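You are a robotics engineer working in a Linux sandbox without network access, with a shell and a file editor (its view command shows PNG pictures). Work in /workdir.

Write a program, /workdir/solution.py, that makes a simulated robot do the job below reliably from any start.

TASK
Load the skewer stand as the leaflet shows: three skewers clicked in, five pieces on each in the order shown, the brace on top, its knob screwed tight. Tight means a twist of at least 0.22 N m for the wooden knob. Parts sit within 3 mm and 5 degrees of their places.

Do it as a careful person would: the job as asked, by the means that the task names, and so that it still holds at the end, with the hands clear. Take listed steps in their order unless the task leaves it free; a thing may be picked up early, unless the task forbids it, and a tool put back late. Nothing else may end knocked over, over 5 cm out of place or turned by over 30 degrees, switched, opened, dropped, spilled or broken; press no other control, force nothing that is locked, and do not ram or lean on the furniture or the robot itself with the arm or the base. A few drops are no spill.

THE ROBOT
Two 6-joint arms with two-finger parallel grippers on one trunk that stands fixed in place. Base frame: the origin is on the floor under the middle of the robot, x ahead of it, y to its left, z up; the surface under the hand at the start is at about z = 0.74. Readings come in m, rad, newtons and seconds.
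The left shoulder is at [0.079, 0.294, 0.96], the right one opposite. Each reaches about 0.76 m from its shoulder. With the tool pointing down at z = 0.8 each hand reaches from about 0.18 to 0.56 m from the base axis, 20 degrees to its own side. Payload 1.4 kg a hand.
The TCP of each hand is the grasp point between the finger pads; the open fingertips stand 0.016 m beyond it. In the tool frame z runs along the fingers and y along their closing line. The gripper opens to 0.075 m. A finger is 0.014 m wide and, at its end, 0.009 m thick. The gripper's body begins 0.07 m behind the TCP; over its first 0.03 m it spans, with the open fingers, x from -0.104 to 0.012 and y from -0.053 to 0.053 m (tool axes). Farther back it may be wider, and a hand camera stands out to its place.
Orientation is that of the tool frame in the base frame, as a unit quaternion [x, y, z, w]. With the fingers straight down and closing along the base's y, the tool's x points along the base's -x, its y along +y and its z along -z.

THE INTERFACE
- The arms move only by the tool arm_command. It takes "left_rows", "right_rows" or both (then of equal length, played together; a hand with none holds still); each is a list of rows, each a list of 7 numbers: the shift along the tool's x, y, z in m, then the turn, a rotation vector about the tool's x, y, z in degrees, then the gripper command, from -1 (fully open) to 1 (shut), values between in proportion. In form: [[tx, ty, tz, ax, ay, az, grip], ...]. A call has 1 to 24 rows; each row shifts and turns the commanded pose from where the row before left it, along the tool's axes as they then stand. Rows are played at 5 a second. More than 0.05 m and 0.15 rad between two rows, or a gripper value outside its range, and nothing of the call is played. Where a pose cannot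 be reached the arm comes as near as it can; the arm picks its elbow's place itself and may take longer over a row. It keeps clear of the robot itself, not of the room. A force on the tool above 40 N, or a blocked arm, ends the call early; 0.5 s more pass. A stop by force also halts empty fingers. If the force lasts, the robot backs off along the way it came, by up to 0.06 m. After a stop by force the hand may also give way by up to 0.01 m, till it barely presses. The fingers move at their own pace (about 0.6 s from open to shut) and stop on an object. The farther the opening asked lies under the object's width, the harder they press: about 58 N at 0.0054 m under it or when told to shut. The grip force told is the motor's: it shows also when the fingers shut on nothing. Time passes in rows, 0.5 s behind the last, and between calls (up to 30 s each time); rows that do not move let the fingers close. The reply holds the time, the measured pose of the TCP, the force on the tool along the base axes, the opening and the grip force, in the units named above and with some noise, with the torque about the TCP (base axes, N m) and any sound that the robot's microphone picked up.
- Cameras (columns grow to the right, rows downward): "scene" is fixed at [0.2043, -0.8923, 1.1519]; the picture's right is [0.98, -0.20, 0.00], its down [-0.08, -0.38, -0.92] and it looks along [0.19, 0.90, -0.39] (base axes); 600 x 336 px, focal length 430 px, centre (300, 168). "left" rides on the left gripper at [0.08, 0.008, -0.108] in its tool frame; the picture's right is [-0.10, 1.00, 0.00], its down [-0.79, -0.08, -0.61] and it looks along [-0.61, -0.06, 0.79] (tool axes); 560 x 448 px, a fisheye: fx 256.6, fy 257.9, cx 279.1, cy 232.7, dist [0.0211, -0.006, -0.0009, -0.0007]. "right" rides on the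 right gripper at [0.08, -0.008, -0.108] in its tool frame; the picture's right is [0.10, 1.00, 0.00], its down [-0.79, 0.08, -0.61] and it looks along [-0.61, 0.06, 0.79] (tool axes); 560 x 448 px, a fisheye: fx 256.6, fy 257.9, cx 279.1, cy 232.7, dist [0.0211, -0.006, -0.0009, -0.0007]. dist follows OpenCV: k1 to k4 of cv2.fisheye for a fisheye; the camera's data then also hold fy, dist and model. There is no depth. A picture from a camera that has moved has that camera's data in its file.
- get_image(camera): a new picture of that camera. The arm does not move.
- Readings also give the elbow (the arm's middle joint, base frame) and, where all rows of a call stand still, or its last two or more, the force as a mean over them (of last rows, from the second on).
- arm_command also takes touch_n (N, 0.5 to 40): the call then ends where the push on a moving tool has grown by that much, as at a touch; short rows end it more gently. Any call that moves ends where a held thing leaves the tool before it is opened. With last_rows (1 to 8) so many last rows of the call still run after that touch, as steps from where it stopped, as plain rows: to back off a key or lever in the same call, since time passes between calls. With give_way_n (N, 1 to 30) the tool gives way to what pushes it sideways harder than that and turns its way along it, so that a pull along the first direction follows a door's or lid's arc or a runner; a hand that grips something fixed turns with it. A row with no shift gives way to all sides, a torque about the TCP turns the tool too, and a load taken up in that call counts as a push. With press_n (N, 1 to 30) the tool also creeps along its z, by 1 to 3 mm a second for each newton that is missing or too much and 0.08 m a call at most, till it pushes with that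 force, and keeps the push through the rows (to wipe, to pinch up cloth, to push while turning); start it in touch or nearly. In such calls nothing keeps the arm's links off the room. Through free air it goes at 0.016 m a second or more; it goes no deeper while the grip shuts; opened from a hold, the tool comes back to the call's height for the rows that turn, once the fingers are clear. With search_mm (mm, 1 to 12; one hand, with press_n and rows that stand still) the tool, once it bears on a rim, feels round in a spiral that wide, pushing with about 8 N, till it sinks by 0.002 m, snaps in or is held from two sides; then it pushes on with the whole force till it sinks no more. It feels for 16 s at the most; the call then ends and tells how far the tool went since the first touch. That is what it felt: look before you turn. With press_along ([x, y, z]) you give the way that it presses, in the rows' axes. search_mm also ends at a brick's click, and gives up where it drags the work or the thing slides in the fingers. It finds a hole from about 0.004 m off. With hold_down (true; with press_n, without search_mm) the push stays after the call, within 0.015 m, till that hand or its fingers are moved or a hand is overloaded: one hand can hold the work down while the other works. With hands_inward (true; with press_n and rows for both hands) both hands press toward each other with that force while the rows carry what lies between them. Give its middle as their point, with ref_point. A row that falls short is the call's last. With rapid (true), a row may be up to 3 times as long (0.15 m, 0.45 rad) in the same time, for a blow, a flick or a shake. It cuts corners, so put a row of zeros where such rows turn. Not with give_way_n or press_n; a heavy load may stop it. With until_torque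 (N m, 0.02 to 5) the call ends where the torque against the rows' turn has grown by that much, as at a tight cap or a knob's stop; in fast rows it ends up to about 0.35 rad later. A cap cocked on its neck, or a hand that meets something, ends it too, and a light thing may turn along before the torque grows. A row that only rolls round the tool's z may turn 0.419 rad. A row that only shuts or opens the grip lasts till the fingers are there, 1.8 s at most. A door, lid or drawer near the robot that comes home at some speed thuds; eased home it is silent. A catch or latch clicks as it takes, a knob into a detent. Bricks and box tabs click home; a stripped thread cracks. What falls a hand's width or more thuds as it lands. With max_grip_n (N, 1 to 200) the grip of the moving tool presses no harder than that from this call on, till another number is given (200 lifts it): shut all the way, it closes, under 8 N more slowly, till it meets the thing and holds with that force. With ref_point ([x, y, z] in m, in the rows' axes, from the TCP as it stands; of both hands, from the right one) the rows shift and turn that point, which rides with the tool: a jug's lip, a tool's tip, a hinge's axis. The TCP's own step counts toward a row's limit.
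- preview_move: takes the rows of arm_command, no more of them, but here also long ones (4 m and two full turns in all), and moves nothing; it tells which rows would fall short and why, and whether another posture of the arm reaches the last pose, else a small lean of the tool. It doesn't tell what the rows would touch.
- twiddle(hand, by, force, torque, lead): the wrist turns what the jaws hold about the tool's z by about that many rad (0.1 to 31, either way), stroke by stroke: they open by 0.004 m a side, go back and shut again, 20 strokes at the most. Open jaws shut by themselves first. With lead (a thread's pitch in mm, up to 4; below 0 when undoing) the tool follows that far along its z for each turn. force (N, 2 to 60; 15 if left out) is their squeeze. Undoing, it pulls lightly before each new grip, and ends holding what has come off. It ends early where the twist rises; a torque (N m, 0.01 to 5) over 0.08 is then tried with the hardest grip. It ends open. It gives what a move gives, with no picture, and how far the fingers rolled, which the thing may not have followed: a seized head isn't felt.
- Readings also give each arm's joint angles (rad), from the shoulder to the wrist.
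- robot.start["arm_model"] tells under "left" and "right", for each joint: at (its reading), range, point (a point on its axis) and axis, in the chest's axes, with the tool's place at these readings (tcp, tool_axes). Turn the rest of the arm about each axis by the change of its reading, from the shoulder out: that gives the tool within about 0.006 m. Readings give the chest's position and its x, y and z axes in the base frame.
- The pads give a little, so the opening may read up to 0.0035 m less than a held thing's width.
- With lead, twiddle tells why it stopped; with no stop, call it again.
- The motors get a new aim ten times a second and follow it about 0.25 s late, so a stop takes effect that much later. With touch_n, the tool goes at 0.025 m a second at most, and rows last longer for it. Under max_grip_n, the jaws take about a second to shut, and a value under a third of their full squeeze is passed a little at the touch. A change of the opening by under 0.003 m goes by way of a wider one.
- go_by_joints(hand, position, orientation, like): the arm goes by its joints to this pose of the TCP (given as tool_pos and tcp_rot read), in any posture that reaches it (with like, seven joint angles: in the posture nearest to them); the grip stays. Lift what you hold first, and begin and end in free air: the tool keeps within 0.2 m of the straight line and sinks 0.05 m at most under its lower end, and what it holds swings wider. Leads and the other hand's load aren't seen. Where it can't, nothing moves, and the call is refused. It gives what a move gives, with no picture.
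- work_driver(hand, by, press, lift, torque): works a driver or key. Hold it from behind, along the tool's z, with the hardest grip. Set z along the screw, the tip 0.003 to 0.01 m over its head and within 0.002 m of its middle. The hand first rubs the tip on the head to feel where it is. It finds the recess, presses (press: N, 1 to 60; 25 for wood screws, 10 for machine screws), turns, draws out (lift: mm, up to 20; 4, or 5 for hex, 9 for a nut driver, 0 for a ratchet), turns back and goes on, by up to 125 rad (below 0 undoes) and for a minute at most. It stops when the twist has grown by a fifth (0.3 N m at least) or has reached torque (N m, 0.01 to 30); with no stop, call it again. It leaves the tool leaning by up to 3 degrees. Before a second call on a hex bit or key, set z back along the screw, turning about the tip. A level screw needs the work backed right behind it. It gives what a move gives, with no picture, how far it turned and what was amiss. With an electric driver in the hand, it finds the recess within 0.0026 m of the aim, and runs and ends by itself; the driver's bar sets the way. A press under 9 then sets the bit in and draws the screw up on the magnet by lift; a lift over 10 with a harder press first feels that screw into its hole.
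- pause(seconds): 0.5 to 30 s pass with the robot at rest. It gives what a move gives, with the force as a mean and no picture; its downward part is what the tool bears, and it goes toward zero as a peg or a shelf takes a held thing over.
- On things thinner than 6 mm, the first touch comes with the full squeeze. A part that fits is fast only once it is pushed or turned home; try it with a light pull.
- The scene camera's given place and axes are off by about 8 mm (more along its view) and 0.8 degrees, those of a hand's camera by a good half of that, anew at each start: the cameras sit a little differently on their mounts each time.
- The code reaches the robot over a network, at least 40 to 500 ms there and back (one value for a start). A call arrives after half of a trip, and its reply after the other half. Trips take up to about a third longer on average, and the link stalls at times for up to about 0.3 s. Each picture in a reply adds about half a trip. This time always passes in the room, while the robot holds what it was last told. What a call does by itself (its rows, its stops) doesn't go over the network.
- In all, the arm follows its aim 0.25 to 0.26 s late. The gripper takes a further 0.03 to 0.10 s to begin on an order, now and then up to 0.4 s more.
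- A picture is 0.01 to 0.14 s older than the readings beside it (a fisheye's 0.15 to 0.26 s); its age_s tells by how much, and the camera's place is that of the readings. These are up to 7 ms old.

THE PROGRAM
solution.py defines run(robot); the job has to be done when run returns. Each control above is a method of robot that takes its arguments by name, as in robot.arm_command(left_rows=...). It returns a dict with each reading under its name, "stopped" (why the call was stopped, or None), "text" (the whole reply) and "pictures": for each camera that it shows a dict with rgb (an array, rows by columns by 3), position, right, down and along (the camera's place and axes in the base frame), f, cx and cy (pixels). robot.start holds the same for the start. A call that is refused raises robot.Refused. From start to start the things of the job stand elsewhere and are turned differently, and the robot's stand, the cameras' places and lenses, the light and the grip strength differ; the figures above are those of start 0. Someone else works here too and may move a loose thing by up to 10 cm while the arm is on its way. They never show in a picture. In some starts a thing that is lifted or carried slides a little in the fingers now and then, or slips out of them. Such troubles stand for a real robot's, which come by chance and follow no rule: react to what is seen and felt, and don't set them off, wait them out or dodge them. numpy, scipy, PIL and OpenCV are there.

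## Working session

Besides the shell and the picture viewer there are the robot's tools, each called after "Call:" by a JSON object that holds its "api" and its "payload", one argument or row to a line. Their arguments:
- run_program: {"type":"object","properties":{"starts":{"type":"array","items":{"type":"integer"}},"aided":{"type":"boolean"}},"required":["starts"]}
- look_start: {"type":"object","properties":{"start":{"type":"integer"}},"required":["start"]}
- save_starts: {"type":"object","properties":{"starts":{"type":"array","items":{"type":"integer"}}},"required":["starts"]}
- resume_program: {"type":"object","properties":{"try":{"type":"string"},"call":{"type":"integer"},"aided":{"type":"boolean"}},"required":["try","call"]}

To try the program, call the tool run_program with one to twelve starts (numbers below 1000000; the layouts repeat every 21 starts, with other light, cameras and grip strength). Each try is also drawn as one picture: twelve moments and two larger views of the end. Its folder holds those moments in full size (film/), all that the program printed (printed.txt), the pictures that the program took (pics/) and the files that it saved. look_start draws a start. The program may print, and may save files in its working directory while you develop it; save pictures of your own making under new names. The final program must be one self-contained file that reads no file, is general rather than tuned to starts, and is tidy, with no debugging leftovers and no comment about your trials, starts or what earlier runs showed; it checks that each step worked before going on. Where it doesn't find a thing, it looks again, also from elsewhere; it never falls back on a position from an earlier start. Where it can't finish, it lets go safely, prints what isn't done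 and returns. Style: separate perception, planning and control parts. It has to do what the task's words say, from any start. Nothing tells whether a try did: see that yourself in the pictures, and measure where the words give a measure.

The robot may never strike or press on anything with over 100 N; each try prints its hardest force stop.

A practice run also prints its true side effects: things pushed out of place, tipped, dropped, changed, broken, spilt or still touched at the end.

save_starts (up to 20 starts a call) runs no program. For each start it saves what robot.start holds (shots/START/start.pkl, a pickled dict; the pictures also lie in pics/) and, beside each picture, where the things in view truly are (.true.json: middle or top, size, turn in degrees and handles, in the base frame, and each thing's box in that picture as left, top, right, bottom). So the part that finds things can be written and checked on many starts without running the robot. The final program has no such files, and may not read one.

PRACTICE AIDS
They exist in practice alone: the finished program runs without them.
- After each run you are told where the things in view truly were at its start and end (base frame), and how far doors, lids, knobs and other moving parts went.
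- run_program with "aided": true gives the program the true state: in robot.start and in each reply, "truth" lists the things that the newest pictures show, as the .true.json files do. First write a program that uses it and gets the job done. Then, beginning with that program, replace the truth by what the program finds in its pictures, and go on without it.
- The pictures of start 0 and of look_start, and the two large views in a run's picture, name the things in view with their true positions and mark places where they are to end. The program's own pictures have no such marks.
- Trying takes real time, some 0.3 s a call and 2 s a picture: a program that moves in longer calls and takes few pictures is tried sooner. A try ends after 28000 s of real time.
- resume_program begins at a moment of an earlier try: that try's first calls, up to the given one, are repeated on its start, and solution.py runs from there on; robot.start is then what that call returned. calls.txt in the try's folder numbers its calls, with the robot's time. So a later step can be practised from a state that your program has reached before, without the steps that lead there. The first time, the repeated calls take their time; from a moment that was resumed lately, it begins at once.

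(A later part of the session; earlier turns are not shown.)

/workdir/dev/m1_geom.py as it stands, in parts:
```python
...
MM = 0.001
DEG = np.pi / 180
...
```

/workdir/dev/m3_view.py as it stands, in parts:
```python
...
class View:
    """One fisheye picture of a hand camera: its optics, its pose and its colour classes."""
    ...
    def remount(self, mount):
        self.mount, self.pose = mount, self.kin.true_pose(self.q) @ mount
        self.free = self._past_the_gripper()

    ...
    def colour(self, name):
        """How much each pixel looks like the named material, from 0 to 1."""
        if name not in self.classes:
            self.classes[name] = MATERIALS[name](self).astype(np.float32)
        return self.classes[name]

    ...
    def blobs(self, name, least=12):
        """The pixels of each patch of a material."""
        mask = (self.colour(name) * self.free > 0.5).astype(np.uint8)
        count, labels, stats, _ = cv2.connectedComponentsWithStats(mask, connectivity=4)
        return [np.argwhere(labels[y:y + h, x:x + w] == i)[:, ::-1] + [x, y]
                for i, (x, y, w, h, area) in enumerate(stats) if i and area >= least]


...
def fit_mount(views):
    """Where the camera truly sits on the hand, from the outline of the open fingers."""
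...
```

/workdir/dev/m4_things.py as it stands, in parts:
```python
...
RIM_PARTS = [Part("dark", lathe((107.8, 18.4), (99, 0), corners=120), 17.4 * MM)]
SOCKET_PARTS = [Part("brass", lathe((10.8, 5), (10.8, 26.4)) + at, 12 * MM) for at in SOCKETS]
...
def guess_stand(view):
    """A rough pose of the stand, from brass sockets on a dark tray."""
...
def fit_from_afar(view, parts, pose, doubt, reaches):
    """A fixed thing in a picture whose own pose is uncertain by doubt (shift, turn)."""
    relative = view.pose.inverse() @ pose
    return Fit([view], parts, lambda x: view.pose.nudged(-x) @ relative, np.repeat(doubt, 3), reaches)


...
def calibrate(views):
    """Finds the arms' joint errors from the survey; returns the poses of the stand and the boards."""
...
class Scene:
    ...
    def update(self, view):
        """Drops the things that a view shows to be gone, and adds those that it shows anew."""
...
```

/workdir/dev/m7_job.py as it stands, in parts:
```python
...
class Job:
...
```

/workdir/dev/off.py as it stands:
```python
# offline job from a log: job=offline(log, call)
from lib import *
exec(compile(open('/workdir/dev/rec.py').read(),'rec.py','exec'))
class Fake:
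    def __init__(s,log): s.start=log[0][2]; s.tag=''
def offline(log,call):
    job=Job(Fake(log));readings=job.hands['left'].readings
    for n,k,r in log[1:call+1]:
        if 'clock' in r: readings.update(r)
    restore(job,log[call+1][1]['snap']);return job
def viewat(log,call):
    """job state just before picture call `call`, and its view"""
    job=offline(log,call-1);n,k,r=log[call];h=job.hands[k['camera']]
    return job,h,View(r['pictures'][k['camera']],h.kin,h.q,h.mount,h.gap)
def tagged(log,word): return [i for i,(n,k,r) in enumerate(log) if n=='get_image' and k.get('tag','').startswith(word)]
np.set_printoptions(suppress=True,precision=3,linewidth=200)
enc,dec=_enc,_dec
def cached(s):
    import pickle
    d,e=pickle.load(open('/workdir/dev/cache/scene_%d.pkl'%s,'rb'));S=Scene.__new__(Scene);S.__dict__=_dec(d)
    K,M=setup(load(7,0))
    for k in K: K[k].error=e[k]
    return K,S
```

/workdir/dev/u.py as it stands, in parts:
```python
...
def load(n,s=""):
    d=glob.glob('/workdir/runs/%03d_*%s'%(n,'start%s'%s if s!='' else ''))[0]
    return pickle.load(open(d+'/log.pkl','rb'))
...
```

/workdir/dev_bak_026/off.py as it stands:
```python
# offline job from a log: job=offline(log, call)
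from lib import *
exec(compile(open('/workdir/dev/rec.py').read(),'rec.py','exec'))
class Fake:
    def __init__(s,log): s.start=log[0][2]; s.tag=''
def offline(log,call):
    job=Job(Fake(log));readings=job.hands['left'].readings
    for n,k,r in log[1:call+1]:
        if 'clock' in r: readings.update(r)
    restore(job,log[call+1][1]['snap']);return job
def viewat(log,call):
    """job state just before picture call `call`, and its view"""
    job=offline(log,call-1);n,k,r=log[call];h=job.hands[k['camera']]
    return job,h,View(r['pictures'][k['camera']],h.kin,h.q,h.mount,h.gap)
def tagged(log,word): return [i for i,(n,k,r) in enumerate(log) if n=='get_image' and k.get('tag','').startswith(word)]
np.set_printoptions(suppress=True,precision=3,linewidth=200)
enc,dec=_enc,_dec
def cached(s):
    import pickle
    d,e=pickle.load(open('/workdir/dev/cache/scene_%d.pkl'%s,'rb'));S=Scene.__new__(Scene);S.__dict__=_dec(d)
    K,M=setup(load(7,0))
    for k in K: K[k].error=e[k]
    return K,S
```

Call:
{"api": "run_program", "payload": {
  "starts": [57,62,46,60]
}}

```text
start 57: the program ran to its end; ended at 102 s after 72 calls; force stops 0; side effects: none; picture: runs/027_start57/film.png
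truly, at the start (base frame, m): skewer stand middle [0.415, -0.12, 0.831], turned -90.0 degrees; three-armed brace middle [0.362, -0.565, 0.75], turned -9.0 degrees; red onion piece middle [0.451, 0.027, 0.749], turned 142.0 degrees; red onion piece middle [0.444, 0.184, 0.759], turned 172.0 degrees; red onion piece middle [0.3, 0.306, 0.749], turned -120.0 degrees; pork cube middle [0.412, 0.281, 0.755], turned -23.0 degrees; pork cube middle [0.565, -0.182, 0.753], turned -126.0 degrees; pork cube middle [0.653, 0.137, 0.753], turned -9.0 degrees; pickle chunk middle [0.631, 0.238, 0.749], turned 51.0 degrees; pickle chunk middle [0.53, 0.224, 0.759], turned 93.0 degrees; pickle chunk middle [0.573, 0.05, 0.759], turned -150.0 degrees; smoked sausage chunk middle [0.572, -0.129, 0.751], turned -179.0 degrees; smoked sausage chunk middle [0.512, 0.028, 0.756], turned 101.0 degrees; smoked sausage chunk middle [0.326, 0.246, 0.761], turned -125.0 degrees; pineapple chunk middle [0.249, 0.202, 0.75], turned -60.0 degrees; pineapple chunk middle [0.511, 0.311, 0.75], turned 57.0 degrees
truly, at the end (base frame, m): skewer stand middle [0.415, -0.12, 0.831], turned -90.0 degrees; three-armed brace middle [0.362, -0.565, 0.75], turned -9.0 degrees; red onion piece middle [0.451, 0.027, 0.749], turned 142.0 degrees; red onion piece middle [0.444, 0.184, 0.759], turned 172.0 degrees; red onion piece middle [0.3, 0.306, 0.749], turned -120.0 degrees; pork cube middle [0.412, 0.281, 0.755], turned -23.0 degrees; pork cube middle [0.565, -0.182, 0.753], turned -126.0 degrees; pork cube middle [0.653, 0.137, 0.753], turned -9.0 degrees; pickle chunk middle [0.631, 0.238, 0.749], turned 51.0 degrees; pickle chunk middle [0.53, 0.224, 0.759], turned 93.0 degrees; pickle chunk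 middle [0.573, 0.05, 0.759], turned -150.0 degrees; smoked sausage chunk middle [0.572, -0.129, 0.751], turned -179.0 degrees; smoked sausage chunk middle [0.512, 0.028, 0.756], turned 101.0 degrees; smoked sausage chunk middle [0.326, 0.246, 0.761], turned -125.0 degrees; pineapple chunk middle [0.249, 0.202, 0.75], turned -60.0 degrees; pineapple chunk middle [0.511, 0.311, 0.75], turned 57.0 degrees
Giving up: the stand and the boards weren't found
Not done: everything

start 62: the program ran to its end; ended at 873 s after 399 calls; force stops 0; side effects: none; picture: runs/027_start62/film.png
truly, at the start (base frame, m): skewer stand middle [0.365, -0.12, 0.831], turned -90.0 degrees; three-armed brace middle [0.28, -0.424, 0.773], turned -88.0 degrees; red onion piece middle [0.345, 0.237, 0.759], turned -117.0 degrees; red onion piece middle [0.209, 0.224, 0.755], turned 100.0 degrees; red onion piece middle [0.469, 0.281, 0.749], turned 68.0 degrees; pork cube middle [0.526, -0.018, 0.753], turned 40.0 degrees; pork cube middle [0.542, 0.285, 0.753], turned 70.0 degrees; pork cube middle [0.398, 0.031, 0.759], turned 126.0 degrees; pickle chunk middle [0.268, 0.235, 0.759], turned 85.0 degrees; pickle chunk middle [0.421, 0.138, 0.759], turned 13.0 degrees; pickle chunk middle [0.192, 0.006, 0.749], turned -6.0 degrees; smoked sausage chunk middle [0.402, 0.285, 0.751], turned -92.0 degrees; smoked sausage chunk middle [0.477, 0.116, 0.761], turned 30.0 degrees; smoked sausage chunk middle [0.472, 0.018, 0.756], turned 1.0 degrees; pineapple chunk middle [0.265, 0.307, 0.75], turned 55.0 degrees; pineapple chunk middle [0.254, 0.085, 0.76], turned -101.0 degrees
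truly, at the end (base frame, m): skewer stand middle [0.365, -0.12, 0.831], turned -90.0 degrees; three-armed brace middle [0.28, -0.424, 0.773], turned -88.0 degrees; red onion piece middle [0.397, -0.175, 0.779], turned -105.0 degrees; red onion piece middle [0.209, 0.224, 0.755], turned 100.0 degrees; red onion piece middle [0.301, -0.12, 0.779], turned -5.0 degrees; pork cube middle [0.526, -0.018, 0.753], turned 40.0 degrees; pork cube middle [0.542, 0.285, 0.753], turned 70.0 degrees; pork cube middle [0.398, 0.031, 0.759], turned 126.0 degrees; pickle chunk middle [0.268, 0.235, 0.759], turned 85.0 degrees; pickle chunk middle [0.421, 0.138, 0.759], turned 13.0 degrees; pickle chunk middle [0.192, 0.006, 0.749], turned -6.0 degrees; smoked sausage chunk middle [0.402, 0.285, 0.751], turned -92.0 degrees; smoked sausage chunk middle [0.477, 0.116, 0.761], turned 29.0 degrees; smoked sausage chunk middle [0.472, 0.018, 0.756], turned 1.0 degrees; pineapple chunk middle [0.265, 0.307, 0.75], turned 55.0 degrees; pineapple chunk middle [0.254, 0.085, 0.76], turned -101.0 degrees
ork [390.78  35.9  758.66] tilt 15 score 0.99 6
    new sausage [464.87  24.93 755.18] tilt 89 score 0.83 6
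    new pineapple [566.73 208.68 750.36] tilt 0 score 1.16 6
    new sausage [391.46 291.03 750.75] tilt 0 score 0.86 6
    new pork [531.62 292.96 753.16] tilt 0 score 0.99 6
    new pineapple [246.74  88.14 760.72] tilt 0 score 1.13 4
    new pickle [185.     9.65 749.96] tilt 0 score 1.02 4
    new onion [199.76 226.53 755.33] tilt 26 score 0.94 2
    new pickle [258.64 239.54 759.85] tilt 0 score 1.07 2
    new pineapple [254.61 310.06 750.7 ] tilt 0 score 0.87 2
    new knob [ 539.19 -400.56  765.99] tilt 0 score 0.88 7
search 368 10 {'skewer': 0, 'onion': 1, 'pork': 3, 'pickle': 3, 'sausage': 3, 'pineapple': 3, 'brace': 1, 'knob': 1}
[368 772s] onion left [199.76 226.53 755.33] to [390.98 -58.32 840.51] cost 1.88 tilt 17 hold -40
    ways ['24: 0.66', '7: 0.56', '13: 0.57', '80: 0.48']
    examine [ 2.68 -0.49 -7.65] tilt 24 agree 0.66
Setback with the onion: it lies otherwise than it seemed
Setback with the onion: there is no way to take it
    follow stand [-0.51 -0.06  0.  ] [0.64, 0.41, 0.41, 0.42, 0.49, 0.64, 0.51, 0.45, 0.43, 0.42, 0.43]
    new pork [391.07  36.38 759.56] tilt 19 score 1.00 9
    new pickle [412.67 143.85 760.08] tilt 0 score 1.04 7
    new pork [519.07 -10.64 753.6 ] tilt 0 score 1.00 9
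    new sausage [391.99 291.24 751.05] tilt 0 score 0.86 8
    new pineapple [566.75 208.77 750.35] tilt 0 score 1.13 9
    new pineapple [246.91  88.22 760.61] tilt 0 score 1.08 6
    new pickle [184.69   8.98 748.87] tilt 0 score 1.02 6
    new sausage [465.35  24.36 754.92] tilt 91 score 0.82 6
    new pork [533.26 293.14 752.38] tilt 0 score 0.98 7
    new sausage [469.55 122.44 761.6 ] tilt 0 score 1.06 5
    new pickle [258.47 238.05 760.75] tilt 0 score 1.02 5
    new onion [199.5  226.85 754.85] tilt 20 score 1.00 4
    new pineapple [254.36 310.78 750.59] tilt 0 score 1.03 4
    new knob [ 539.1  -400.62  766.77] tilt 0 score 0.88 8
search 396 12 {'skewer': 0, 'onion': 1, 'pork': 3, 'pickle': 3, 'sausage': 3, 'pineapple': 3, 'brace': 1, 'knob': 1}
[396 838s] onion left [199.5  226.85 754.85] to [391.23 -58.52 840.51] cost 1.96 tilt 20 hold -40
    ways ['20: 0.69', '8: 0.61']
    examine [ 1.34 -0.24 -7.97] tilt 20 agree 0.69
Setback with the onion: it lies otherwise than it seemed
Giving up: no headway with the onion
Not done: 1 x onion, 3 x pork, 3 x pickle, 3 x sausage, 3 x pineapple, 1 x brace, 1 x knob, tightening the knob

start 46: the program ran to its end; ended at 1357 s after 635 calls; force stops 0; side effects: none; picture: runs/027_start46/film.png
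truly, at the start (base frame, m): skewer stand middle [0.456, -0.114, 0.831], turned -91.0 degrees; three-armed brace middle [0.389, -0.391, 0.773], turned -94.0 degrees; red onion piece middle [0.522, 0.084, 0.759], turned -129.0 degrees; red onion piece middle [0.67, 0.163, 0.749], turned -50.0 degrees; red onion piece middle [0.354, 0.149, 0.759], turned -78.0 degrees; pork cube middle [0.427, 0.19, 0.763], turned 21.0 degrees; pork cube middle [0.626, 0.057, 0.763], turned 149.0 degrees; pork cube middle [0.618, -0.035, 0.753], turned -10.0 degrees; pickle chunk middle [0.609, 0.297, 0.749], turned 51.0 degrees; pickle chunk middle [0.297, -0.028, 0.749], turned 134.0 degrees; pickle chunk middle [0.411, 0.31, 0.749], turned -41.0 degrees; smoked sausage chunk middle [0.48, 0.203, 0.761], turned 110.0 degrees; smoked sausage chunk middle [0.292, 0.146, 0.751], turned -83.0 degrees; smoked sausage chunk middle [0.342, 0.286, 0.751], turned -18.0 degrees; pineapple chunk middle [0.47, 0.281, 0.75], turned 31.0 degrees; pineapple chunk middle [0.325, 0.2, 0.76], turned -5.0 degrees
truly, at the end (base frame, m): skewer stand middle [0.546, -0.148, 0.831], turned -91.0 degrees; three-armed brace middle [0.389, -0.391, 0.773], turned -94.0 degrees; red onion piece middle [0.578, -0.094, 0.779], turned -126.0 degrees; red onion piece middle [0.482, -0.147, 0.779], turned -98.0 degrees; red onion piece middle [0.578, -0.204, 0.779], turned -115.0 degrees; pork cube middle [0.578, -0.204, 0.802], turned 27.0 degrees; pork cube middle [0.483, -0.147, 0.802], turned 135.0 degrees; pork cube middle [0.618, -0.035, 0.753], turned -10.0 degrees; pickle chunk middle [0.609, 0.297, 0.749], turned 51.0 degrees; pickle chunk middle [0.297, -0.028, 0.749], turned 134.0 degrees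; smoked sausage chunk middle [0.48, 0.203, 0.761], turned 110.0 degrees; smoked sausage chunk middle [0.292, 0.146, 0.751], turned -83.0 degrees; pineapple chunk middle [0.47, 0.281, 0.75], turned 31.0 degrees; pineapple chunk middle [0.325, 0.2, 0.76], turned -5.0 degrees; pineapple chunk middle [0.584, 0.177, 0.76], turned 83.0 degrees; steel skewer middle [0.482, -0.147, 0.833], turned -88.0 degrees
  new pineapple [587.71 178.64 760.07] tilt 0 score 1.18 10
    new pineapple [329.8  202.82 760.84] tilt 0 score 1.17 6
    new pickle [415.74 311.92 748.98] tilt 0 score 1.05 6
    new pickle [613.33 298.48 748.99] tilt 0 score 1.10 7
    new pork [619.22 -33.46 753.58] tilt 0 score 0.90 4
    new sausage [346.41 289.13 751.19] tilt 0 score 0.90 4
    new knob [ 631.   -504.03  765.91] tilt 0 score 0.87 8
search 585 12 {'skewer': 0, 'onion': 0, 'pork': 1, 'pickle': 3, 'sausage': 3, 'pineapple': 3, 'brace': 1, 'knob': 1}
Setback with the pork: there is no way to take it
    follow stand [-0.98  0.09  0.  ] [0.55, 0.41, 0.4, 0.4, 0.48, 0.55, 0.46, 0.41, 0.4, 0.39, 0.38]
    new pineapple [587.72 178.91 760.46] tilt 0 score 1.18 8
    new pickle [299.95 -24.35 749.5 ] tilt 0 score 1.06 5
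    new sausage [484.99 205.43 761.55] tilt 0 score 1.16 7
    new pork [620.45 -34.12 753.83] tilt 0 score 0.96 6
    new sausage [295.66 150.17 752.16] tilt 0 score 0.88 4
    new pineapple [329.73 202.63 761.69] tilt 0 score 1.13 4
    new sausage [346.91 289.61 752.57] tilt 0 score 0.75 4
    new pickle [415.63 312.37 748.81] tilt 0 score 1.02 4
    new pineapple [474.45 282.56 751.06] tilt 0 score 1.08 4
    new pickle [613.58 298.5  748.32] tilt 0 score 1.02 4
    new knob [ 630.13 -504.42  765.59] tilt 0 score 0.90 9
search 610 12 {'skewer': 0, 'onion': 0, 'pork': 1, 'pickle': 3, 'sausage': 3, 'pineapple': 3, 'brace': 1, 'knob': 1}
Setback with the pork: there is no way to take it
    follow stand [-1.39  0.46  0.  ] [0.52, 0.4, 0.42, 0.41, 0.48, 0.52, 0.47, 0.42, 0.41, 0.4, 0.38]
    new pickle [300.04 -25.01 749.77] tilt 0 score 1.06 9
    new sausage [484.68 204.47 761.51] tilt 0 score 1.05 7
    new pineapple [329.71 201.87 760.62] tilt 0 score 1.11 6
    new pineapple [587.72 178.39 759.7 ] tilt 0 score 1.20 9
    new pineapple [475.33 282.21 749.5 ] tilt 0 score 1.08 7
    new sausage [295.15 149.16 751.1 ] tilt 0 score 0.81 5
    new pickle [612.53 298.2  749.18] tilt 0 score 1.09 8
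    new pickle [415.09 311.75 748.69] tilt 0 score 1.07 6
    new pork [620.52 -35.19 753.24] tilt 0 score 0.87 5
    new sausage [345.74 288.25 751.64] tilt 0 score 0.89 4
    new knob [ 630.6  -503.96  765.47] tilt 0 score 0.87 6
search 634 11 {'skewer': 0, 'onion': 0, 'pork': 1, 'pickle': 3, 'sausage': 3, 'pineapple': 3, 'brace': 1, 'knob': 1}
Giving up: no headway with the pork
Not done: 1 x pork, 3 x pickle, 3 x sausage, 3 x pineapple, 1 x brace, 1 x knob, tightening the knob

start 60: the program ran to its end; ended at 1543 s after 697 calls; force stops 0; side effects: none; picture: runs/027_start60/film.png
truly, at the start (base frame, m): skewer stand middle [0.465, -0.07, 0.831], turned -90.0 degrees; three-armed brace middle [0.533, -0.494, 0.75], turned 18.0 degrees; red onion piece middle [0.452, 0.256, 0.759], turned 149.0 degrees; red onion piece middle [0.692, 0.272, 0.749], turned -98.0 degrees; red onion piece middle [0.559, 0.139, 0.759], turned 137.0 degrees; pork cube middle [0.449, 0.341, 0.753], turned 96.0 degrees; pork cube middle [0.65, 0.35, 0.753], turned -107.0 degrees; pork cube middle [0.549, 0.258, 0.763], turned -29.0 degrees; pickle chunk middle [0.577, 0.349, 0.749], turned 123.0 degrees; pickle chunk middle [0.626, 0.047, 0.749], turned -126.0 degrees; pickle chunk middle [0.324, 0.282, 0.759], turned -41.0 degrees; smoked sausage chunk middle [0.499, 0.32, 0.756], turned 88.0 degrees; smoked sausage chunk middle [0.293, 0.18, 0.751], turned 126.0 degrees; smoked sausage chunk middle [0.633, 0.232, 0.761], turned 85.0 degrees; pineapple chunk middle [0.301, 0.101, 0.75], turned -173.0 degrees; pineapple chunk middle [0.491, 0.103, 0.76], turned 116.0 degrees
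truly, at the end (base frame, m): skewer stand middle [0.465, -0.07, 0.831], turned -90.0 degrees; three-armed brace middle [0.533, -0.494, 0.75], turned 18.0 degrees; red onion piece middle [0.401, -0.07, 0.779], turned 128.0 degrees; red onion piece middle [0.498, -0.015, 0.779], turned -112.0 degrees; red onion piece middle [0.497, -0.125, 0.779], turned 138.0 degrees; pork cube middle [0.533, -0.058, 0.761], turned 95.0 degrees; pork cube middle [0.497, -0.014, 0.802], turned -120.0 degrees; pork cube middle [0.401, -0.069, 0.802], turned -18.0 degrees; pickle chunk middle [0.577, 0.349, 0.749], turned 123.0 degrees; pickle chunk middle [0.626, 0.047, 0.749], turned -126.0 degrees; pickle chunk middle [0.324, 0.282, 0.759], turned -41.0 degrees; smoked sausage chunk middle [0.499, 0.32, 0.756], turned 88.0 degrees; smoked sausage chunk middle [0.293, 0.18, 0.751], turned 126.0 degrees; smoked sausage chunk middle [0.633, 0.232, 0.761], turned 86.0 degrees; pineapple chunk middle [0.301, 0.101, 0.75], turned -173.0 degrees; pineapple chunk middle [0.491, 0.103, 0.76], turned 116.0 degrees
 sausage [637.69 228.67 761.66] tilt 0 score 1.09 9
    new pickle [630.09  43.46 749.22] tilt 0 score 1.09 8
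    new pickle [329.61 279.42 760.8 ] tilt 0 score 0.96 5
    new pickle [581.9  346.15 749.29] tilt 0 score 1.06 6
    new pineapple [387.2  320.9  754.39] tilt 15 score 0.96 4
    new pork [537.71 -60.58 760.7 ] tilt 91 score 0.97 1
    new knob [ 658.47 -435.    765.31] tilt 0 score 0.84 9
search 647 12 {'skewer': 0, 'onion': 0, 'pork': 1, 'pickle': 3, 'sausage': 3, 'pineapple': 3, 'brace': 1, 'knob': 1}
Setback with the pork: there is no way to take it
    follow stand [-0.58  0.13 -0.  ] [0.54, 0.37, 0.35, 0.37, 0.44, 0.54, 0.44, 0.38, 0.36, 0.36, 0.36]
    new pineapple [495.04 100.51 760.49] tilt 0 score 1.11 7
    new pineapple [305.69  99.13 750.99] tilt 0 score 1.01 5
    new pickle [629.96  43.66 749.14] tilt 0 score 1.11 9
    new sausage [638.59 229.22 760.62] tilt 0 score 1.04 7
    new sausage [296.98 179.08 752.84] tilt 0 score 0.89 4
    new pickle [329.34 279.93 761.08] tilt 0 score 0.99 4
    new pickle [582.25 346.4  748.33] tilt 0 score 0.97 5
    new pineapple [387.71 322.92 751.94] tilt 0 score 0.95 4
    new sausage [503.63 317.79 755.51] tilt 22 score 0.86 2
    new pork [538.79 -59.14 760.22] tilt 90 score 1.12 1
    new knob [ 659.45 -434.5   764.88] tilt 0 score 0.89 9
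search 672 12 {'skewer': 0, 'onion': 0, 'pork': 1, 'pickle': 3, 'sausage': 3, 'pineapple': 3, 'brace': 1, 'knob': 1}
Setback with the pork: there is no way to take it
    follow stand [ 0.13  0.72 -0.  ] [0.54, 0.39, 0.4, 0.43, 0.5, 0.53, 0.5, 0.42, 0.41, 0.4, 0.39]
    new pineapple [494.73 100.95 760.63] tilt 0 score 1.18 7
    new pineapple [305.23  99.82 750.78] tilt 0 score 0.98 7
    new sausage [637.68 229.11 760.9 ] tilt 0 score 1.10 10
    new sausage [297.41 178.32 752.56] tilt 0 score 0.89 5
    new pickle [629.46  43.97 749.27] tilt 0 score 1.09 9
    new pickle [581.52 346.72 748.69] tilt 0 score 1.05 6
    new sausage [503.22 317.49 756.62] tilt 19 score 0.99 4
    new pickle [328.85 280.44 760.64] tilt 0 score 0.99 4
    new pineapple [386.68 321.15 754.21] tilt 16 score 0.99 3
    new pork [536.93 -59.55 760.49] tilt 91 score 0.95 1
    new knob [ 658.47 -434.77  765.64] tilt 0 score 0.88 8
search 696 11 {'skewer': 0, 'onion': 0, 'pork': 1, 'pickle': 3, 'sausage': 3, 'pineapple': 3, 'brace': 1, 'knob': 1}
Giving up: no headway with the pork
Not done: 1 x pork, 3 x pickle, 3 x sausage, 3 x pineapple, 1 x brace, 1 x knob, tightening the knob
```

```bash
cd /workdir/runs; for s in 46 60 62; do echo == $s; grep -nE "^\[|Setback|survey|search|heard|left the tool|follow stand" 027_start$s/printed.txt | cut -c1-170 | head -42; done
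```

```text
== 46
17:survey 24 stand [ 548.22 -145.7   740.  ] {'skewer': 3, 'onion': 3, 'pork': 3, 'pickle': 3, 'sausage': 3, 'pineapple': 3, 'brace': 1, 'knob': 1}
18:[24 27s] skewer right [ 556.24 -347.18  774.5 ] to [ 484.24 -144.37  770.5 ] cost 0.24 tilt 18 hold 18
30:    > 39 heard: snap
34:[42 82s] skewer right [ 552.03 -401.88  774.5 ] to [ 579.07 -201.77  770.5 ] cost 0.31 tilt 25 hold 25
62:    > 67 heard: snap
66:[70 120s] skewer right [ 546.68 -456.84  774.5 ] to [581.36 -90.94 770.5 ] cost 0.53 tilt 32 hold 32
84:    > 89 heard: snap
88:[92 150s] onion right [358.14 150.91 761.13] to [ 579.07 -201.77  840.5 ] cost 1.52 tilt 32 hold 32
106:[110 181s] onion right [525.74  85.51 759.63] to [581.36 -90.94 870.5 ] cost 2.11 tilt 38 hold 38
122:    > 127 heard: thud
125:[129 213s] onion left [673.01 164.   748.08] to [ 484.24 -144.37  840.5 ] cost 2.49 tilt 44 hold 44
142:[149 246s] pork right [431.07 191.78 763.12] to [ 579.07 -201.77  836.  ] cost 1.53 tilt 44 hold 44
159:[167 284s] pork left [628.39  58.42 764.01] to [ 484.24 -144.37  836.  ] cost 1.67 tilt 50 hold 50
176:Setback with the pork: there is no way to take it
177:    follow stand [-0.6  -0.34  0.  ] [0.54, 0.42, 0.41, 0.44, 0.49, 0.54, 0.45, 0.43, 0.4, 0.38, 0.39]
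189:search 210 12 {'skewer': 0, 'onion': 0, 'pork': 1, 'pickle': 3, 'sausage': 3, 'pineapple': 3, 'brace': 1, 'knob': 1}
190:Setback with the pork: there is no way to take it
191:    follow stand [-0.96 -0.04  0.  ] [0.55, 0.39, 0.39, 0.39, 0.46, 0.54, 0.44, 0.39, 0.38, 0.38, 0.37]
203:search 235 12 {'skewer': 0, 'onion': 0, 'pork': 1, 'pickle': 3, 'sausage': 3, 'pineapple': 3, 'brace': 1, 'knob': 1}
204:Setback with the pork: there is no way to take it
205:    follow stand [-1.15  0.88  0.  ] [0.56, 0.41, 0.44, 0.42, 0.48, 0.57, 0.5, 0.45, 0.43, 0.41, 0.4]
217:search 259 11 {'skewer': 0, 'onion': 0, 'pork': 1, 'pickle': 3, 'sausage': 3, 'pineapple': 3, 'brace': 1, 'knob': 1}
218:Setback with the pork: there is no way to take it
219:    follow stand [-1.14  0.71  0.  ] [0.52, 0.39, 0.38, 0.41, 0.46, 0.51, 0.44, 0.42, 0.37, 0.36, 0.37]
231:search 285 12 {'skewer': 0, 'onion': 0, 'pork': 1, 'pickle': 3, 'sausage': 3, 'pineapple': 3, 'brace': 1, 'knob': 1}
232:Setback with the pork: there is no way to take it
233:    follow stand [-1.05  0.55  0.  ] [0.5, 0.39, 0.39, 0.39, 0.47, 0.5, 0.44, 0.4, 0.38, 0.37, 0.35]
245:search 310 12 {'skewer': 0, 'onion': 0, 'pork': 1, 'pickle': 3, 'sausage': 3, 'pineapple': 3, 'brace': 1, 'knob': 1}
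246:Setback with the pork: there is no way to take it
247:    follow stand [-1.18  0.02  0.  ] [0.52, 0.4, 0.41, 0.4, 0.48, 0.52, 0.46, 0.42, 0.4, 0.39, 0.38]
259:search 334 11 {'skewer': 0, 'onion': 0, 'pork': 1, 'pickle': 3, 'sausage': 3, 'pineapple': 3, 'brace': 1, 'knob': 1}
260:Setback with the pork: there is no way to take it
261:    follow stand [-0.52  1.33  0.  ] [0.52, 0.41, 0.4, 0.43, 0.47, 0.52, 0.47, 0.43, 0.39, 0.38, 0.4]
273:search 360 12 {'skewer': 0, 'onion': 0, 'pork': 1, 'pickle': 3, 'sausage': 3, 'pineapple': 3, 'brace': 1, 'knob': 1}
274:Setback with the pork: there is no way to take it
275:    follow stand [-1.09  0.22  0.  ] [0.5, 0.38, 0.38, 0.37, 0.45, 0.51, 0.43, 0.38, 0.37, 0.36, 0.35]
287:search 385 12 {'skewer': 0, 'onion': 0, 'pork': 1, 'pickle': 3, 'sausage': 3, 'pineapple': 3, 'brace': 1, 'knob': 1}
288:Setback with the pork: there is no way to take it
289:    follow stand [-1.95  0.35 -0.  ] [0.58, 0.42, 0.44, 0.43, 0.51, 0.58, 0.51, 0.45, 0.44, 0.41, 0.41]
301:search 409 11 {'skewer': 0, 'onion': 0, 'pork': 1, 'pickle': 3, 'sausage': 3, 'pineapple': 3, 'brace': 1, 'knob': 1}
302:Setback with the pork: there is no way to take it
303:    follow stand [-0.68  0.45  0.  ] [0.5, 0.38, 0.39, 0.41, 0.45, 0.51, 0.42, 0.4, 0.38, 0.35, 0.37]
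== 60
17:survey 24 stand [468.81 -73.34 740.  ] {'skewer': 3, 'onion': 3, 'pork': 3, 'pickle': 3, 'sausage': 3, 'pineapple': 3, 'brace': 1, 'knob': 1}
18:[24 29s] skewer right [ 546.95 -279.77  774.5 ] to [ 500.42 -128.99  770.5 ] cost 0.15 tilt 18 hold 18
22:Setback with the skewer: it isn't between the jaws
23:[33 74s] skewer right [ 546.56 -280.8   775.91] to [ 500.42 -128.99  770.5 ] cost 0.19 tilt 17 hold 18
44:    > 55 heard: snap
48:[58 105s] skewer right [ 558.4  -333.68  774.5 ] to [404.82 -72.89 770.5 ] cost 0.25 tilt 25 hold 25
78:    > 83 heard: snap
82:[86 143s] skewer right [ 569.15 -387.37  774.5 ] to [501.2  -18.14 770.5 ] cost 0.30 tilt 25 hold 25
110:    > 110 heard: snap
114:[113 181s] onion left [457.87 253.19 759.91] to [404.82 -72.89 840.5 ] cost 1.40 tilt 32 hold 32
132:[131 213s] onion right [563.72 135.52 759.43] to [ 500.42 -128.99  840.5 ] cost 2.19 tilt 50 hold 50
135:Setback with the onion: it lies otherwise than it seemed
136:[135 226s] onion left [561.88 138.02 764.56] to [ 500.42 -128.99  885.5 ] cost 2.62 tilt 30 hold 50
139:Setback with the onion: it lies otherwise than it seemed
140:[139 241s] onion right [562.66 135.95 760.46] to [ 500.42 -128.99  840.5 ] cost 2.12 tilt 50 hold 50
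143:Setback with the onion: it lies otherwise than it seemed
144:[143 253s] onion left [562.5  138.09 763.47] to [ 500.42 -128.99  885.5 ] cost 2.64 tilt 29 hold 50
147:Setback with the onion: it lies otherwise than it seemed
148:[146 265s] onion right [563.33 136.49 761.35] to [ 500.42 -128.99  840.5 ] cost 2.10 tilt 50 hold 50
165:[165 302s] onion left [697.8  267.98 748.51] to [501.2  -18.14 840.5 ] cost 4.11 tilt 44 hold 44
183:[184 336s] pork left [553.22 255.03 764.51] to [404.82 -72.89 836.  ] cost 1.02 tilt 32 hold 32
201:[202 367s] pork left [455.85 340.16 752.77] to [501.2  -18.14 836.  ] cost 1.28 tilt 38 hold 38
233:Setback with the pork: it didn't stay in its place
234:    follow stand [-1.01  1.48  0.  ] [0.56, 0.38, 0.38, 0.41, 0.48, 0.56, 0.47, 0.41, 0.4, 0.4, 0.38]
247:search 254 12 {'skewer': 0, 'onion': 0, 'pork': 2, 'pickle': 3, 'sausage': 3, 'pineapple': 3, 'brace': 1, 'knob': 1}
248:[254 449s] pork left [655.83 347.31 753.07] to [501.14 -17.61 835.99] cost 1.34 tilt 38 hold 38
266:Setback with the pork: there is no way to take it
267:    follow stand [-0.17  0.43 -0.  ] [0.56, 0.37, 0.37, 0.39, 0.46, 0.56, 0.46, 0.39, 0.37, 0.37, 0.37]
279:search 297 12 {'skewer': 0, 'onion': 0, 'pork': 1, 'pickle': 3, 'sausage': 3, 'pineapple': 3, 'brace': 1, 'knob': 1}
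280:Setback with the pork: there is no way to take it
281:    follow stand [-0.89  0.47 -0.  ] [0.55, 0.38, 0.4, 0.43, 0.52, 0.55, 0.47, 0.41, 0.39, 0.39, 0.39]
293:search 321 11 {'skewer': 0, 'onion': 0, 'pork': 1, 'pickle': 3, 'sausage': 3, 'pineapple': 3, 'brace': 1, 'knob': 1}
294:Setback with the pork: there is no way to take it
295:    follow stand [0.13 0.15 0.  ] [0.56, 0.39, 0.39, 0.42, 0.48, 0.56, 0.47, 0.41, 0.39, 0.41, 0.39]
307:search 347 12 {'skewer': 0, 'onion': 0, 'pork': 1, 'pickle': 3, 'sausage': 3, 'pineapple': 3, 'brace': 1, 'knob': 1}
308:Setback with the pork: there is no way to take it
309:    follow stand [-0.4   0.63  0.  ] [0.56, 0.37, 0.37, 0.38, 0.45, 0.56, 0.46, 0.4, 0.37, 0.37, 0.37]
321:search 372 12 {'skewer': 0, 'onion': 0, 'pork': 1, 'pickle': 3, 'sausage': 3, 'pineapple': 3, 'brace': 1, 'knob': 1}
322:Setback with the pork: there is no way to take it
323:    follow stand [-0.65  0.4  -0.  ] [0.58, 0.4, 0.43, 0.44, 0.52, 0.58, 0.51, 0.44, 0.44, 0.41, 0.42]
335:search 396 11 {'skewer': 0, 'onion': 0, 'pork': 1, 'pickle': 3, 'sausage': 3, 'pineapple': 3, 'brace': 1, 'knob': 1}
336:Setback with the pork: there is no way to take it
== 62
17:survey 24 stand [ 360.51 -114.53  740.  ] {'skewer': 2, 'onion': 3, 'pork': 3, 'pickle': 3, 'sausage': 3, 'pineapple': 3, 'brace': 1, 'knob': 1}
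18:[24 27s] skewer right [ 437.54 -355.89  774.5 ] to [391.83 -58.72 770.5 ] cost 0.04 tilt 10 hold 10
34:    > 40 heard: snap
38:[43 82s] skewer right [ 440.48 -410.98  774.5 ] to [ 393.18 -169.56  770.5 ] cost 0.04 tilt 10 hold 10
54:    > 59 heard: snap
58:Setback with the skewer: it isn't to be seen
59:    follow stand [-0.7   0.08  0.  ] [0.63, 0.4, 0.4, 0.41, 0.5, 0.63, 0.5, 0.42, 0.41, 0.41, 0.41]
76:search 89 12 {'skewer': 1, 'onion': 3, 'pork': 3, 'pickle': 3, 'sausage': 3, 'pineapple': 3, 'brace': 1, 'knob': 1}
77:[89 146s] skewer right [ 443.76 -466.    774.5 ] to [ 296.02 -115.35  770.51] cost 0.05 tilt 10 hold 10
98:    > 109 heard: snap
102:[112 206s] onion left [458.05 287.25 748.78] to [ 296.02 -115.35  840.51] cost 1.50 tilt 25 hold 25
120:[131 241s] onion right [334.95 240.78 759.93] to [ 392.77 -169.46  840.51] cost 1.66 tilt 38 hold 38
140:[153 284s] onion left [199.57 226.81 755.08] to [391.25 -58.62 840.51] cost 2.30 tilt 17 hold -40
143:Setback with the onion: it lies otherwise than it seemed
144:[156 291s] onion left [200.4  225.53 748.76] to [391.25 -58.62 840.51] cost 3.29 tilt 3 hold -20
147:Setback with the onion: it isn't where it was
148:Setback with the onion: it isn't to be seen
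149:    follow stand [-1.   -0.49  0.  ] [0.55, 0.36, 0.36, 0.37, 0.47, 0.55, 0.44, 0.38, 0.38, 0.38, 0.37]
164:search 185 12 {'skewer': 0, 'onion': 1, 'pork': 3, 'pickle': 3, 'sausage': 3, 'pineapple': 3, 'brace': 1, 'knob': 1}
165:[185 327s] onion left [198.55 227.38 755.02] to [390.98 -58.7  840.51] cost 1.91 tilt 16 hold -40
168:Setback with the onion: it lies otherwise than it seemed
169:Setback with the onion: there is no way to take it
170:    follow stand [-0.44 -0.16 -0.  ] [0.64, 0.4, 0.41, 0.42, 0.55, 0.64, 0.51, 0.46, 0.45, 0.41, 0.41]
185:search 209 10 {'skewer': 0, 'onion': 1, 'pork': 3, 'pickle': 3, 'sausage': 3, 'pineapple': 3, 'brace': 1, 'knob': 1}
186:Setback with the onion: there is no way to take it
187:    follow stand [-0.02 -0.    0.  ] [0.65, 0.41, 0.41, 0.41, 0.49, 0.64, 0.51, 0.45, 0.42, 0.41, 0.42]
202:search 235 12 {'skewer': 0, 'onion': 1, 'pork': 3, 'pickle': 3, 'sausage': 3, 'pineapple': 3, 'brace': 1, 'knob': 1}
203:[235 450s] onion left [199.69 226.67 755.12] to [391.47 -58.67 840.51] cost 2.06 tilt 17 hold -40
206:Setback with the onion: it lies otherwise than it seemed
207:Setback with the onion: there is no way to take it
208:    follow stand [-1.59 -0.32  0.  ] [0.59, 0.37, 0.38, 0.38, 0.47, 0.59, 0.46, 0.41, 0.4, 0.4, 0.38]
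223:search 262 12 {'skewer': 0, 'onion': 1, 'pork': 3, 'pickle': 3, 'sausage': 3, 'pineapple': 3, 'brace': 1, 'knob': 1}
224:[262 513s] onion left [198.51 226.93 754.98] to [390.63 -58.63 840.51] cost 1.94 tilt 15 hold -40
227:Setback with the onion: it lies otherwise than it seemed
228:Setback with the onion: there is no way to take it
229:    follow stand [-0.56 -0.59 -0.  ] [0.66, 0.41, 0.42, 0.44, 0.59, 0.66, 0.53, 0.47, 0.45, 0.43, 0.42]
244:search 286 10 {'skewer': 0, 'onion': 1, 'pork': 3, 'pickle': 3, 'sausage': 3, 'pineapple': 3, 'brace': 1, 'knob': 1}
245:Setback with the onion: there is no way to take it
246:    follow stand [-0.15  0.2   0.  ] [0.61, 0.39, 0.4, 0.4, 0.48, 0.61, 0.49, 0.43, 0.41, 0.4, 0.41]
261:search 312 12 {'skewer': 0, 'onion': 1, 'pork': 3, 'pickle': 3, 'sausage': 3, 'pineapple': 3, 'brace': 1, 'knob': 1}
262:[312 636s] onion left [199.82 226.88 754.91] to [391.44 -58.45 840.51] cost 2.09 tilt 18 hold -40
266:Setback with the onion: it isn't between the jaws
```

View /workdir/runs/027_start57/film.png

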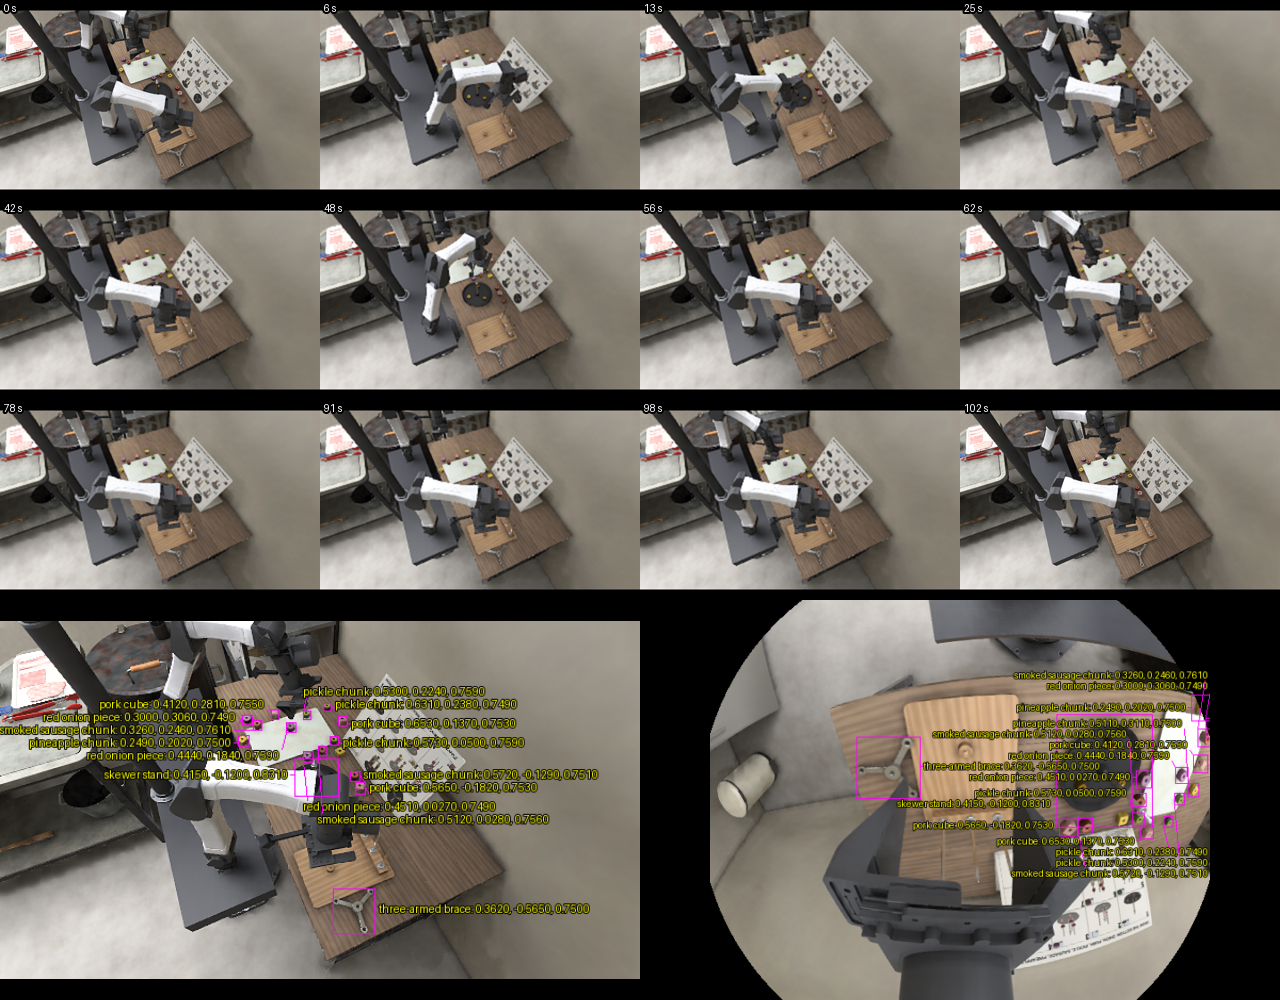

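```bash
cd /workdir/dev; cat lib.py u.py; cat > t50.py <<'E'
import sys
from off import *
from u import *
run,start=int(sys.argv[1]),int(sys.argv[2])
log=load(run,start)
job=Job(Fake(log));readings=job.hands['left'].readings
views=[]
for n,k,r in log[1:25]:
    if 'clock' in r: readings.update(r)
    if n=='get_image':
        h=job.hands[k['camera']];views.append(View(r['pictures'][k['camera']],h.kin,h.q,h.mount,h.gap))
for hand in job.hands.values():
    own=[v for v in views if v.kin is hand.kin]
    m=fit_mount(own);print(hand.side,(m.p-hand.mount.p)/MM);hand.mount=m
    for v in own: v.remount(m)
parts=RIM_PARTS+SOCKET_PARTS
for i,v in enumerate(views):
    g=guess_stand(v)
    fit=g and fit_from_afar(v,parts,g,(0.02,4*DEG),(12,8,4,2))
    print(i,g and g.p,fit and fit.agreement,len(v.blobs('brass')))
stand,boards=calibrate(views)
print(stand and stand.p,boards.keys())
ims=[np.hstack([v.image]+[np.dstack([v.colour(m)]*3)*255 for m in sys.argv[3:]]) for v in (views[1],views[3],views[9])]
cv2.imwrite('../v/a.png',cv2.resize(np.vstack(ims)[...,::-1],None,fx=.6,fy=.6))
E
python t50.py 27 57 dark brass wood
```

```text
import glob as _g
for _f in sorted(_g.glob('/workdir/dev/m[0-9]*.py')): exec(compile(open(_f).read(),_f,'exec'))
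from u import *
import time
np.set_printoptions(suppress=True,precision=3,linewidth=200)
def setup(log):
    st=log[0][2];K={s:Kinematics(st['arm_model'][s],np.array(st['chest position'])) for s in ('left','right')};M={}
    for s in K:
        M[s]=Pose(st[s+'_tool_pos'],Rotation.from_quat(st[s+'_tcp_rot']).as_matrix()).inverse()@camera_pose(st['pictures'][s])
    return K,M
def mkview(p,K,M):
    s=p['side'];q=np.array(p['state'][s+'_joint angles'])[K[s].joints]
    v=View(p,K[s],q,M[s],p['state'][s+'_finger_gap']);v.side=s;v.tag=p.get('tag');v.truth=p.get('truth');return v
def draw(view, items, crop=None, k=2):
    im = cv2.resize(view.image.astype(np.uint8), None, fx=k, fy=k, interpolation=cv2.INTER_CUBIC)
    for uv, col in items:
        for u in np.atleast_2d(uv):
            if np.all(np.abs(u)<5000): cv2.circle(im, (int((u[0] + .5) * k), int((u[1] + .5) * k)), 1 if k>1 else 0, col, -1)
    if crop is not None:
        x, y, r = [int(c * k) for c in crop]; im = cv2.getRectSubPix(im, (2 * r, 2 * r), (x, y))
    else: im=im[:350*k]
    return im
def overlay(v,pose,parts,reach=2):
    P,e,n,ok=trace(v,pose,parts,reach)
    return [(v.project(pose.points(P)),(0,255,255)),(e[ok],(255,0,0))]
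def calibrated(log,n=99):
    K,M=setup(log);P=pics(log)
    for sd in K:
        V=[mkview(p,K,M) for p in P[:n] if p['side']==sd and p['state'][sd+'_finger_gap']>0.07]
        if V: M[sd]=fit_mount(V[:6])
    V=[mkview(p,K,M) for p in P[:n]]
    res=calibrate(V)
    return K,M,res,V+[mkview(p,K,M) for p in P[n:]]
import pickle,glob,cv2,numpy as np
def load(n,s=""):
    d=glob.glob('/workdir/runs/%03d_*%s'%(n,'start%s'%s if s!='' else ''))[0]
    return pickle.load(open(d+'/log.pkl','rb'))
def pics(log):
    out=[];st=dict(log[0][2])
    for n,k,r in log[1:]:
        if n=='get_image':
            p=dict(r['pictures'][k['camera']]);p['tag']=k.get('tag');p['side']=k['camera'];p['state']=dict(st);p['truth']=r.get('truth');out.append(p)
        elif 'clock' in r: st.update(r)
    return out
def sheet(ims,name,cols=3,labels=None,scale=1):
    ims=[np.ascontiguousarray(i[...,::-1]) for i in ims]
    if scale!=1: ims=[cv2.resize(i,None,fx=scale,fy=scale,interpolation=cv2.INTER_CUBIC if scale>1 else cv2.INTER_AREA) for i in ims]
    H=max(i.shape[0] for i in ims);W=max(i.shape[1] for i in ims)
    ims=[cv2.copyMakeBorder(i,0,H-i.shape[0],0,W-i.shape[1],0) for i in ims]
    if labels:
        for i,l in zip(ims,labels): cv2.putText(i,str(l),(3,16),0,0.55,(0,255,255),1,cv2.LINE_AA)
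    while len(ims)%cols: ims.append(ims[0]*0)
    cv2.imwrite(f'/workdir/v/{name}.png',np.vstack([np.hstack(ims[i:i+cols]) for i in range(0,len(ims),cols)]))
left [-0.352 -0.687  0.767]
right [  6.845  -2.485 -11.87 ]
0 [ 0.463 -0.159  0.74 ] 0.8636725784855086 8
1 [ 0.421 -0.147  0.74 ] 0.8082382256261281 6
2 [ 0.434 -0.13   0.74 ] 0.7853957051846808 8
3 None None 10
4 [ 0.435 -0.117  0.74 ] 0.9366343835884925 7
5 [ 0.439 -0.118  0.74 ] 0.8561854441810453 5
6 [ 0.417 -0.159  0.74 ] 0.7552005679362085 5
7 [ 0.453 -0.171  0.74 ] 0.8682978679430249 5
8 [ 0.433 -0.182  0.74 ] 0.8484036751527273 4
9 None None 6
10 [ 0.437 -0.173  0.74 ] 0.8356398618202584 6
11 [ 0.427 -0.17   0.74 ] 0.8754637902908734 4
[ 0.403 -0.115  0.74 ] dict_keys(['white'])[ WARN:0@15.219] global loadsave.cpp:1063 imwrite_ Unsupported depth image for selected encoder is fallbacked to CV_8U.
```

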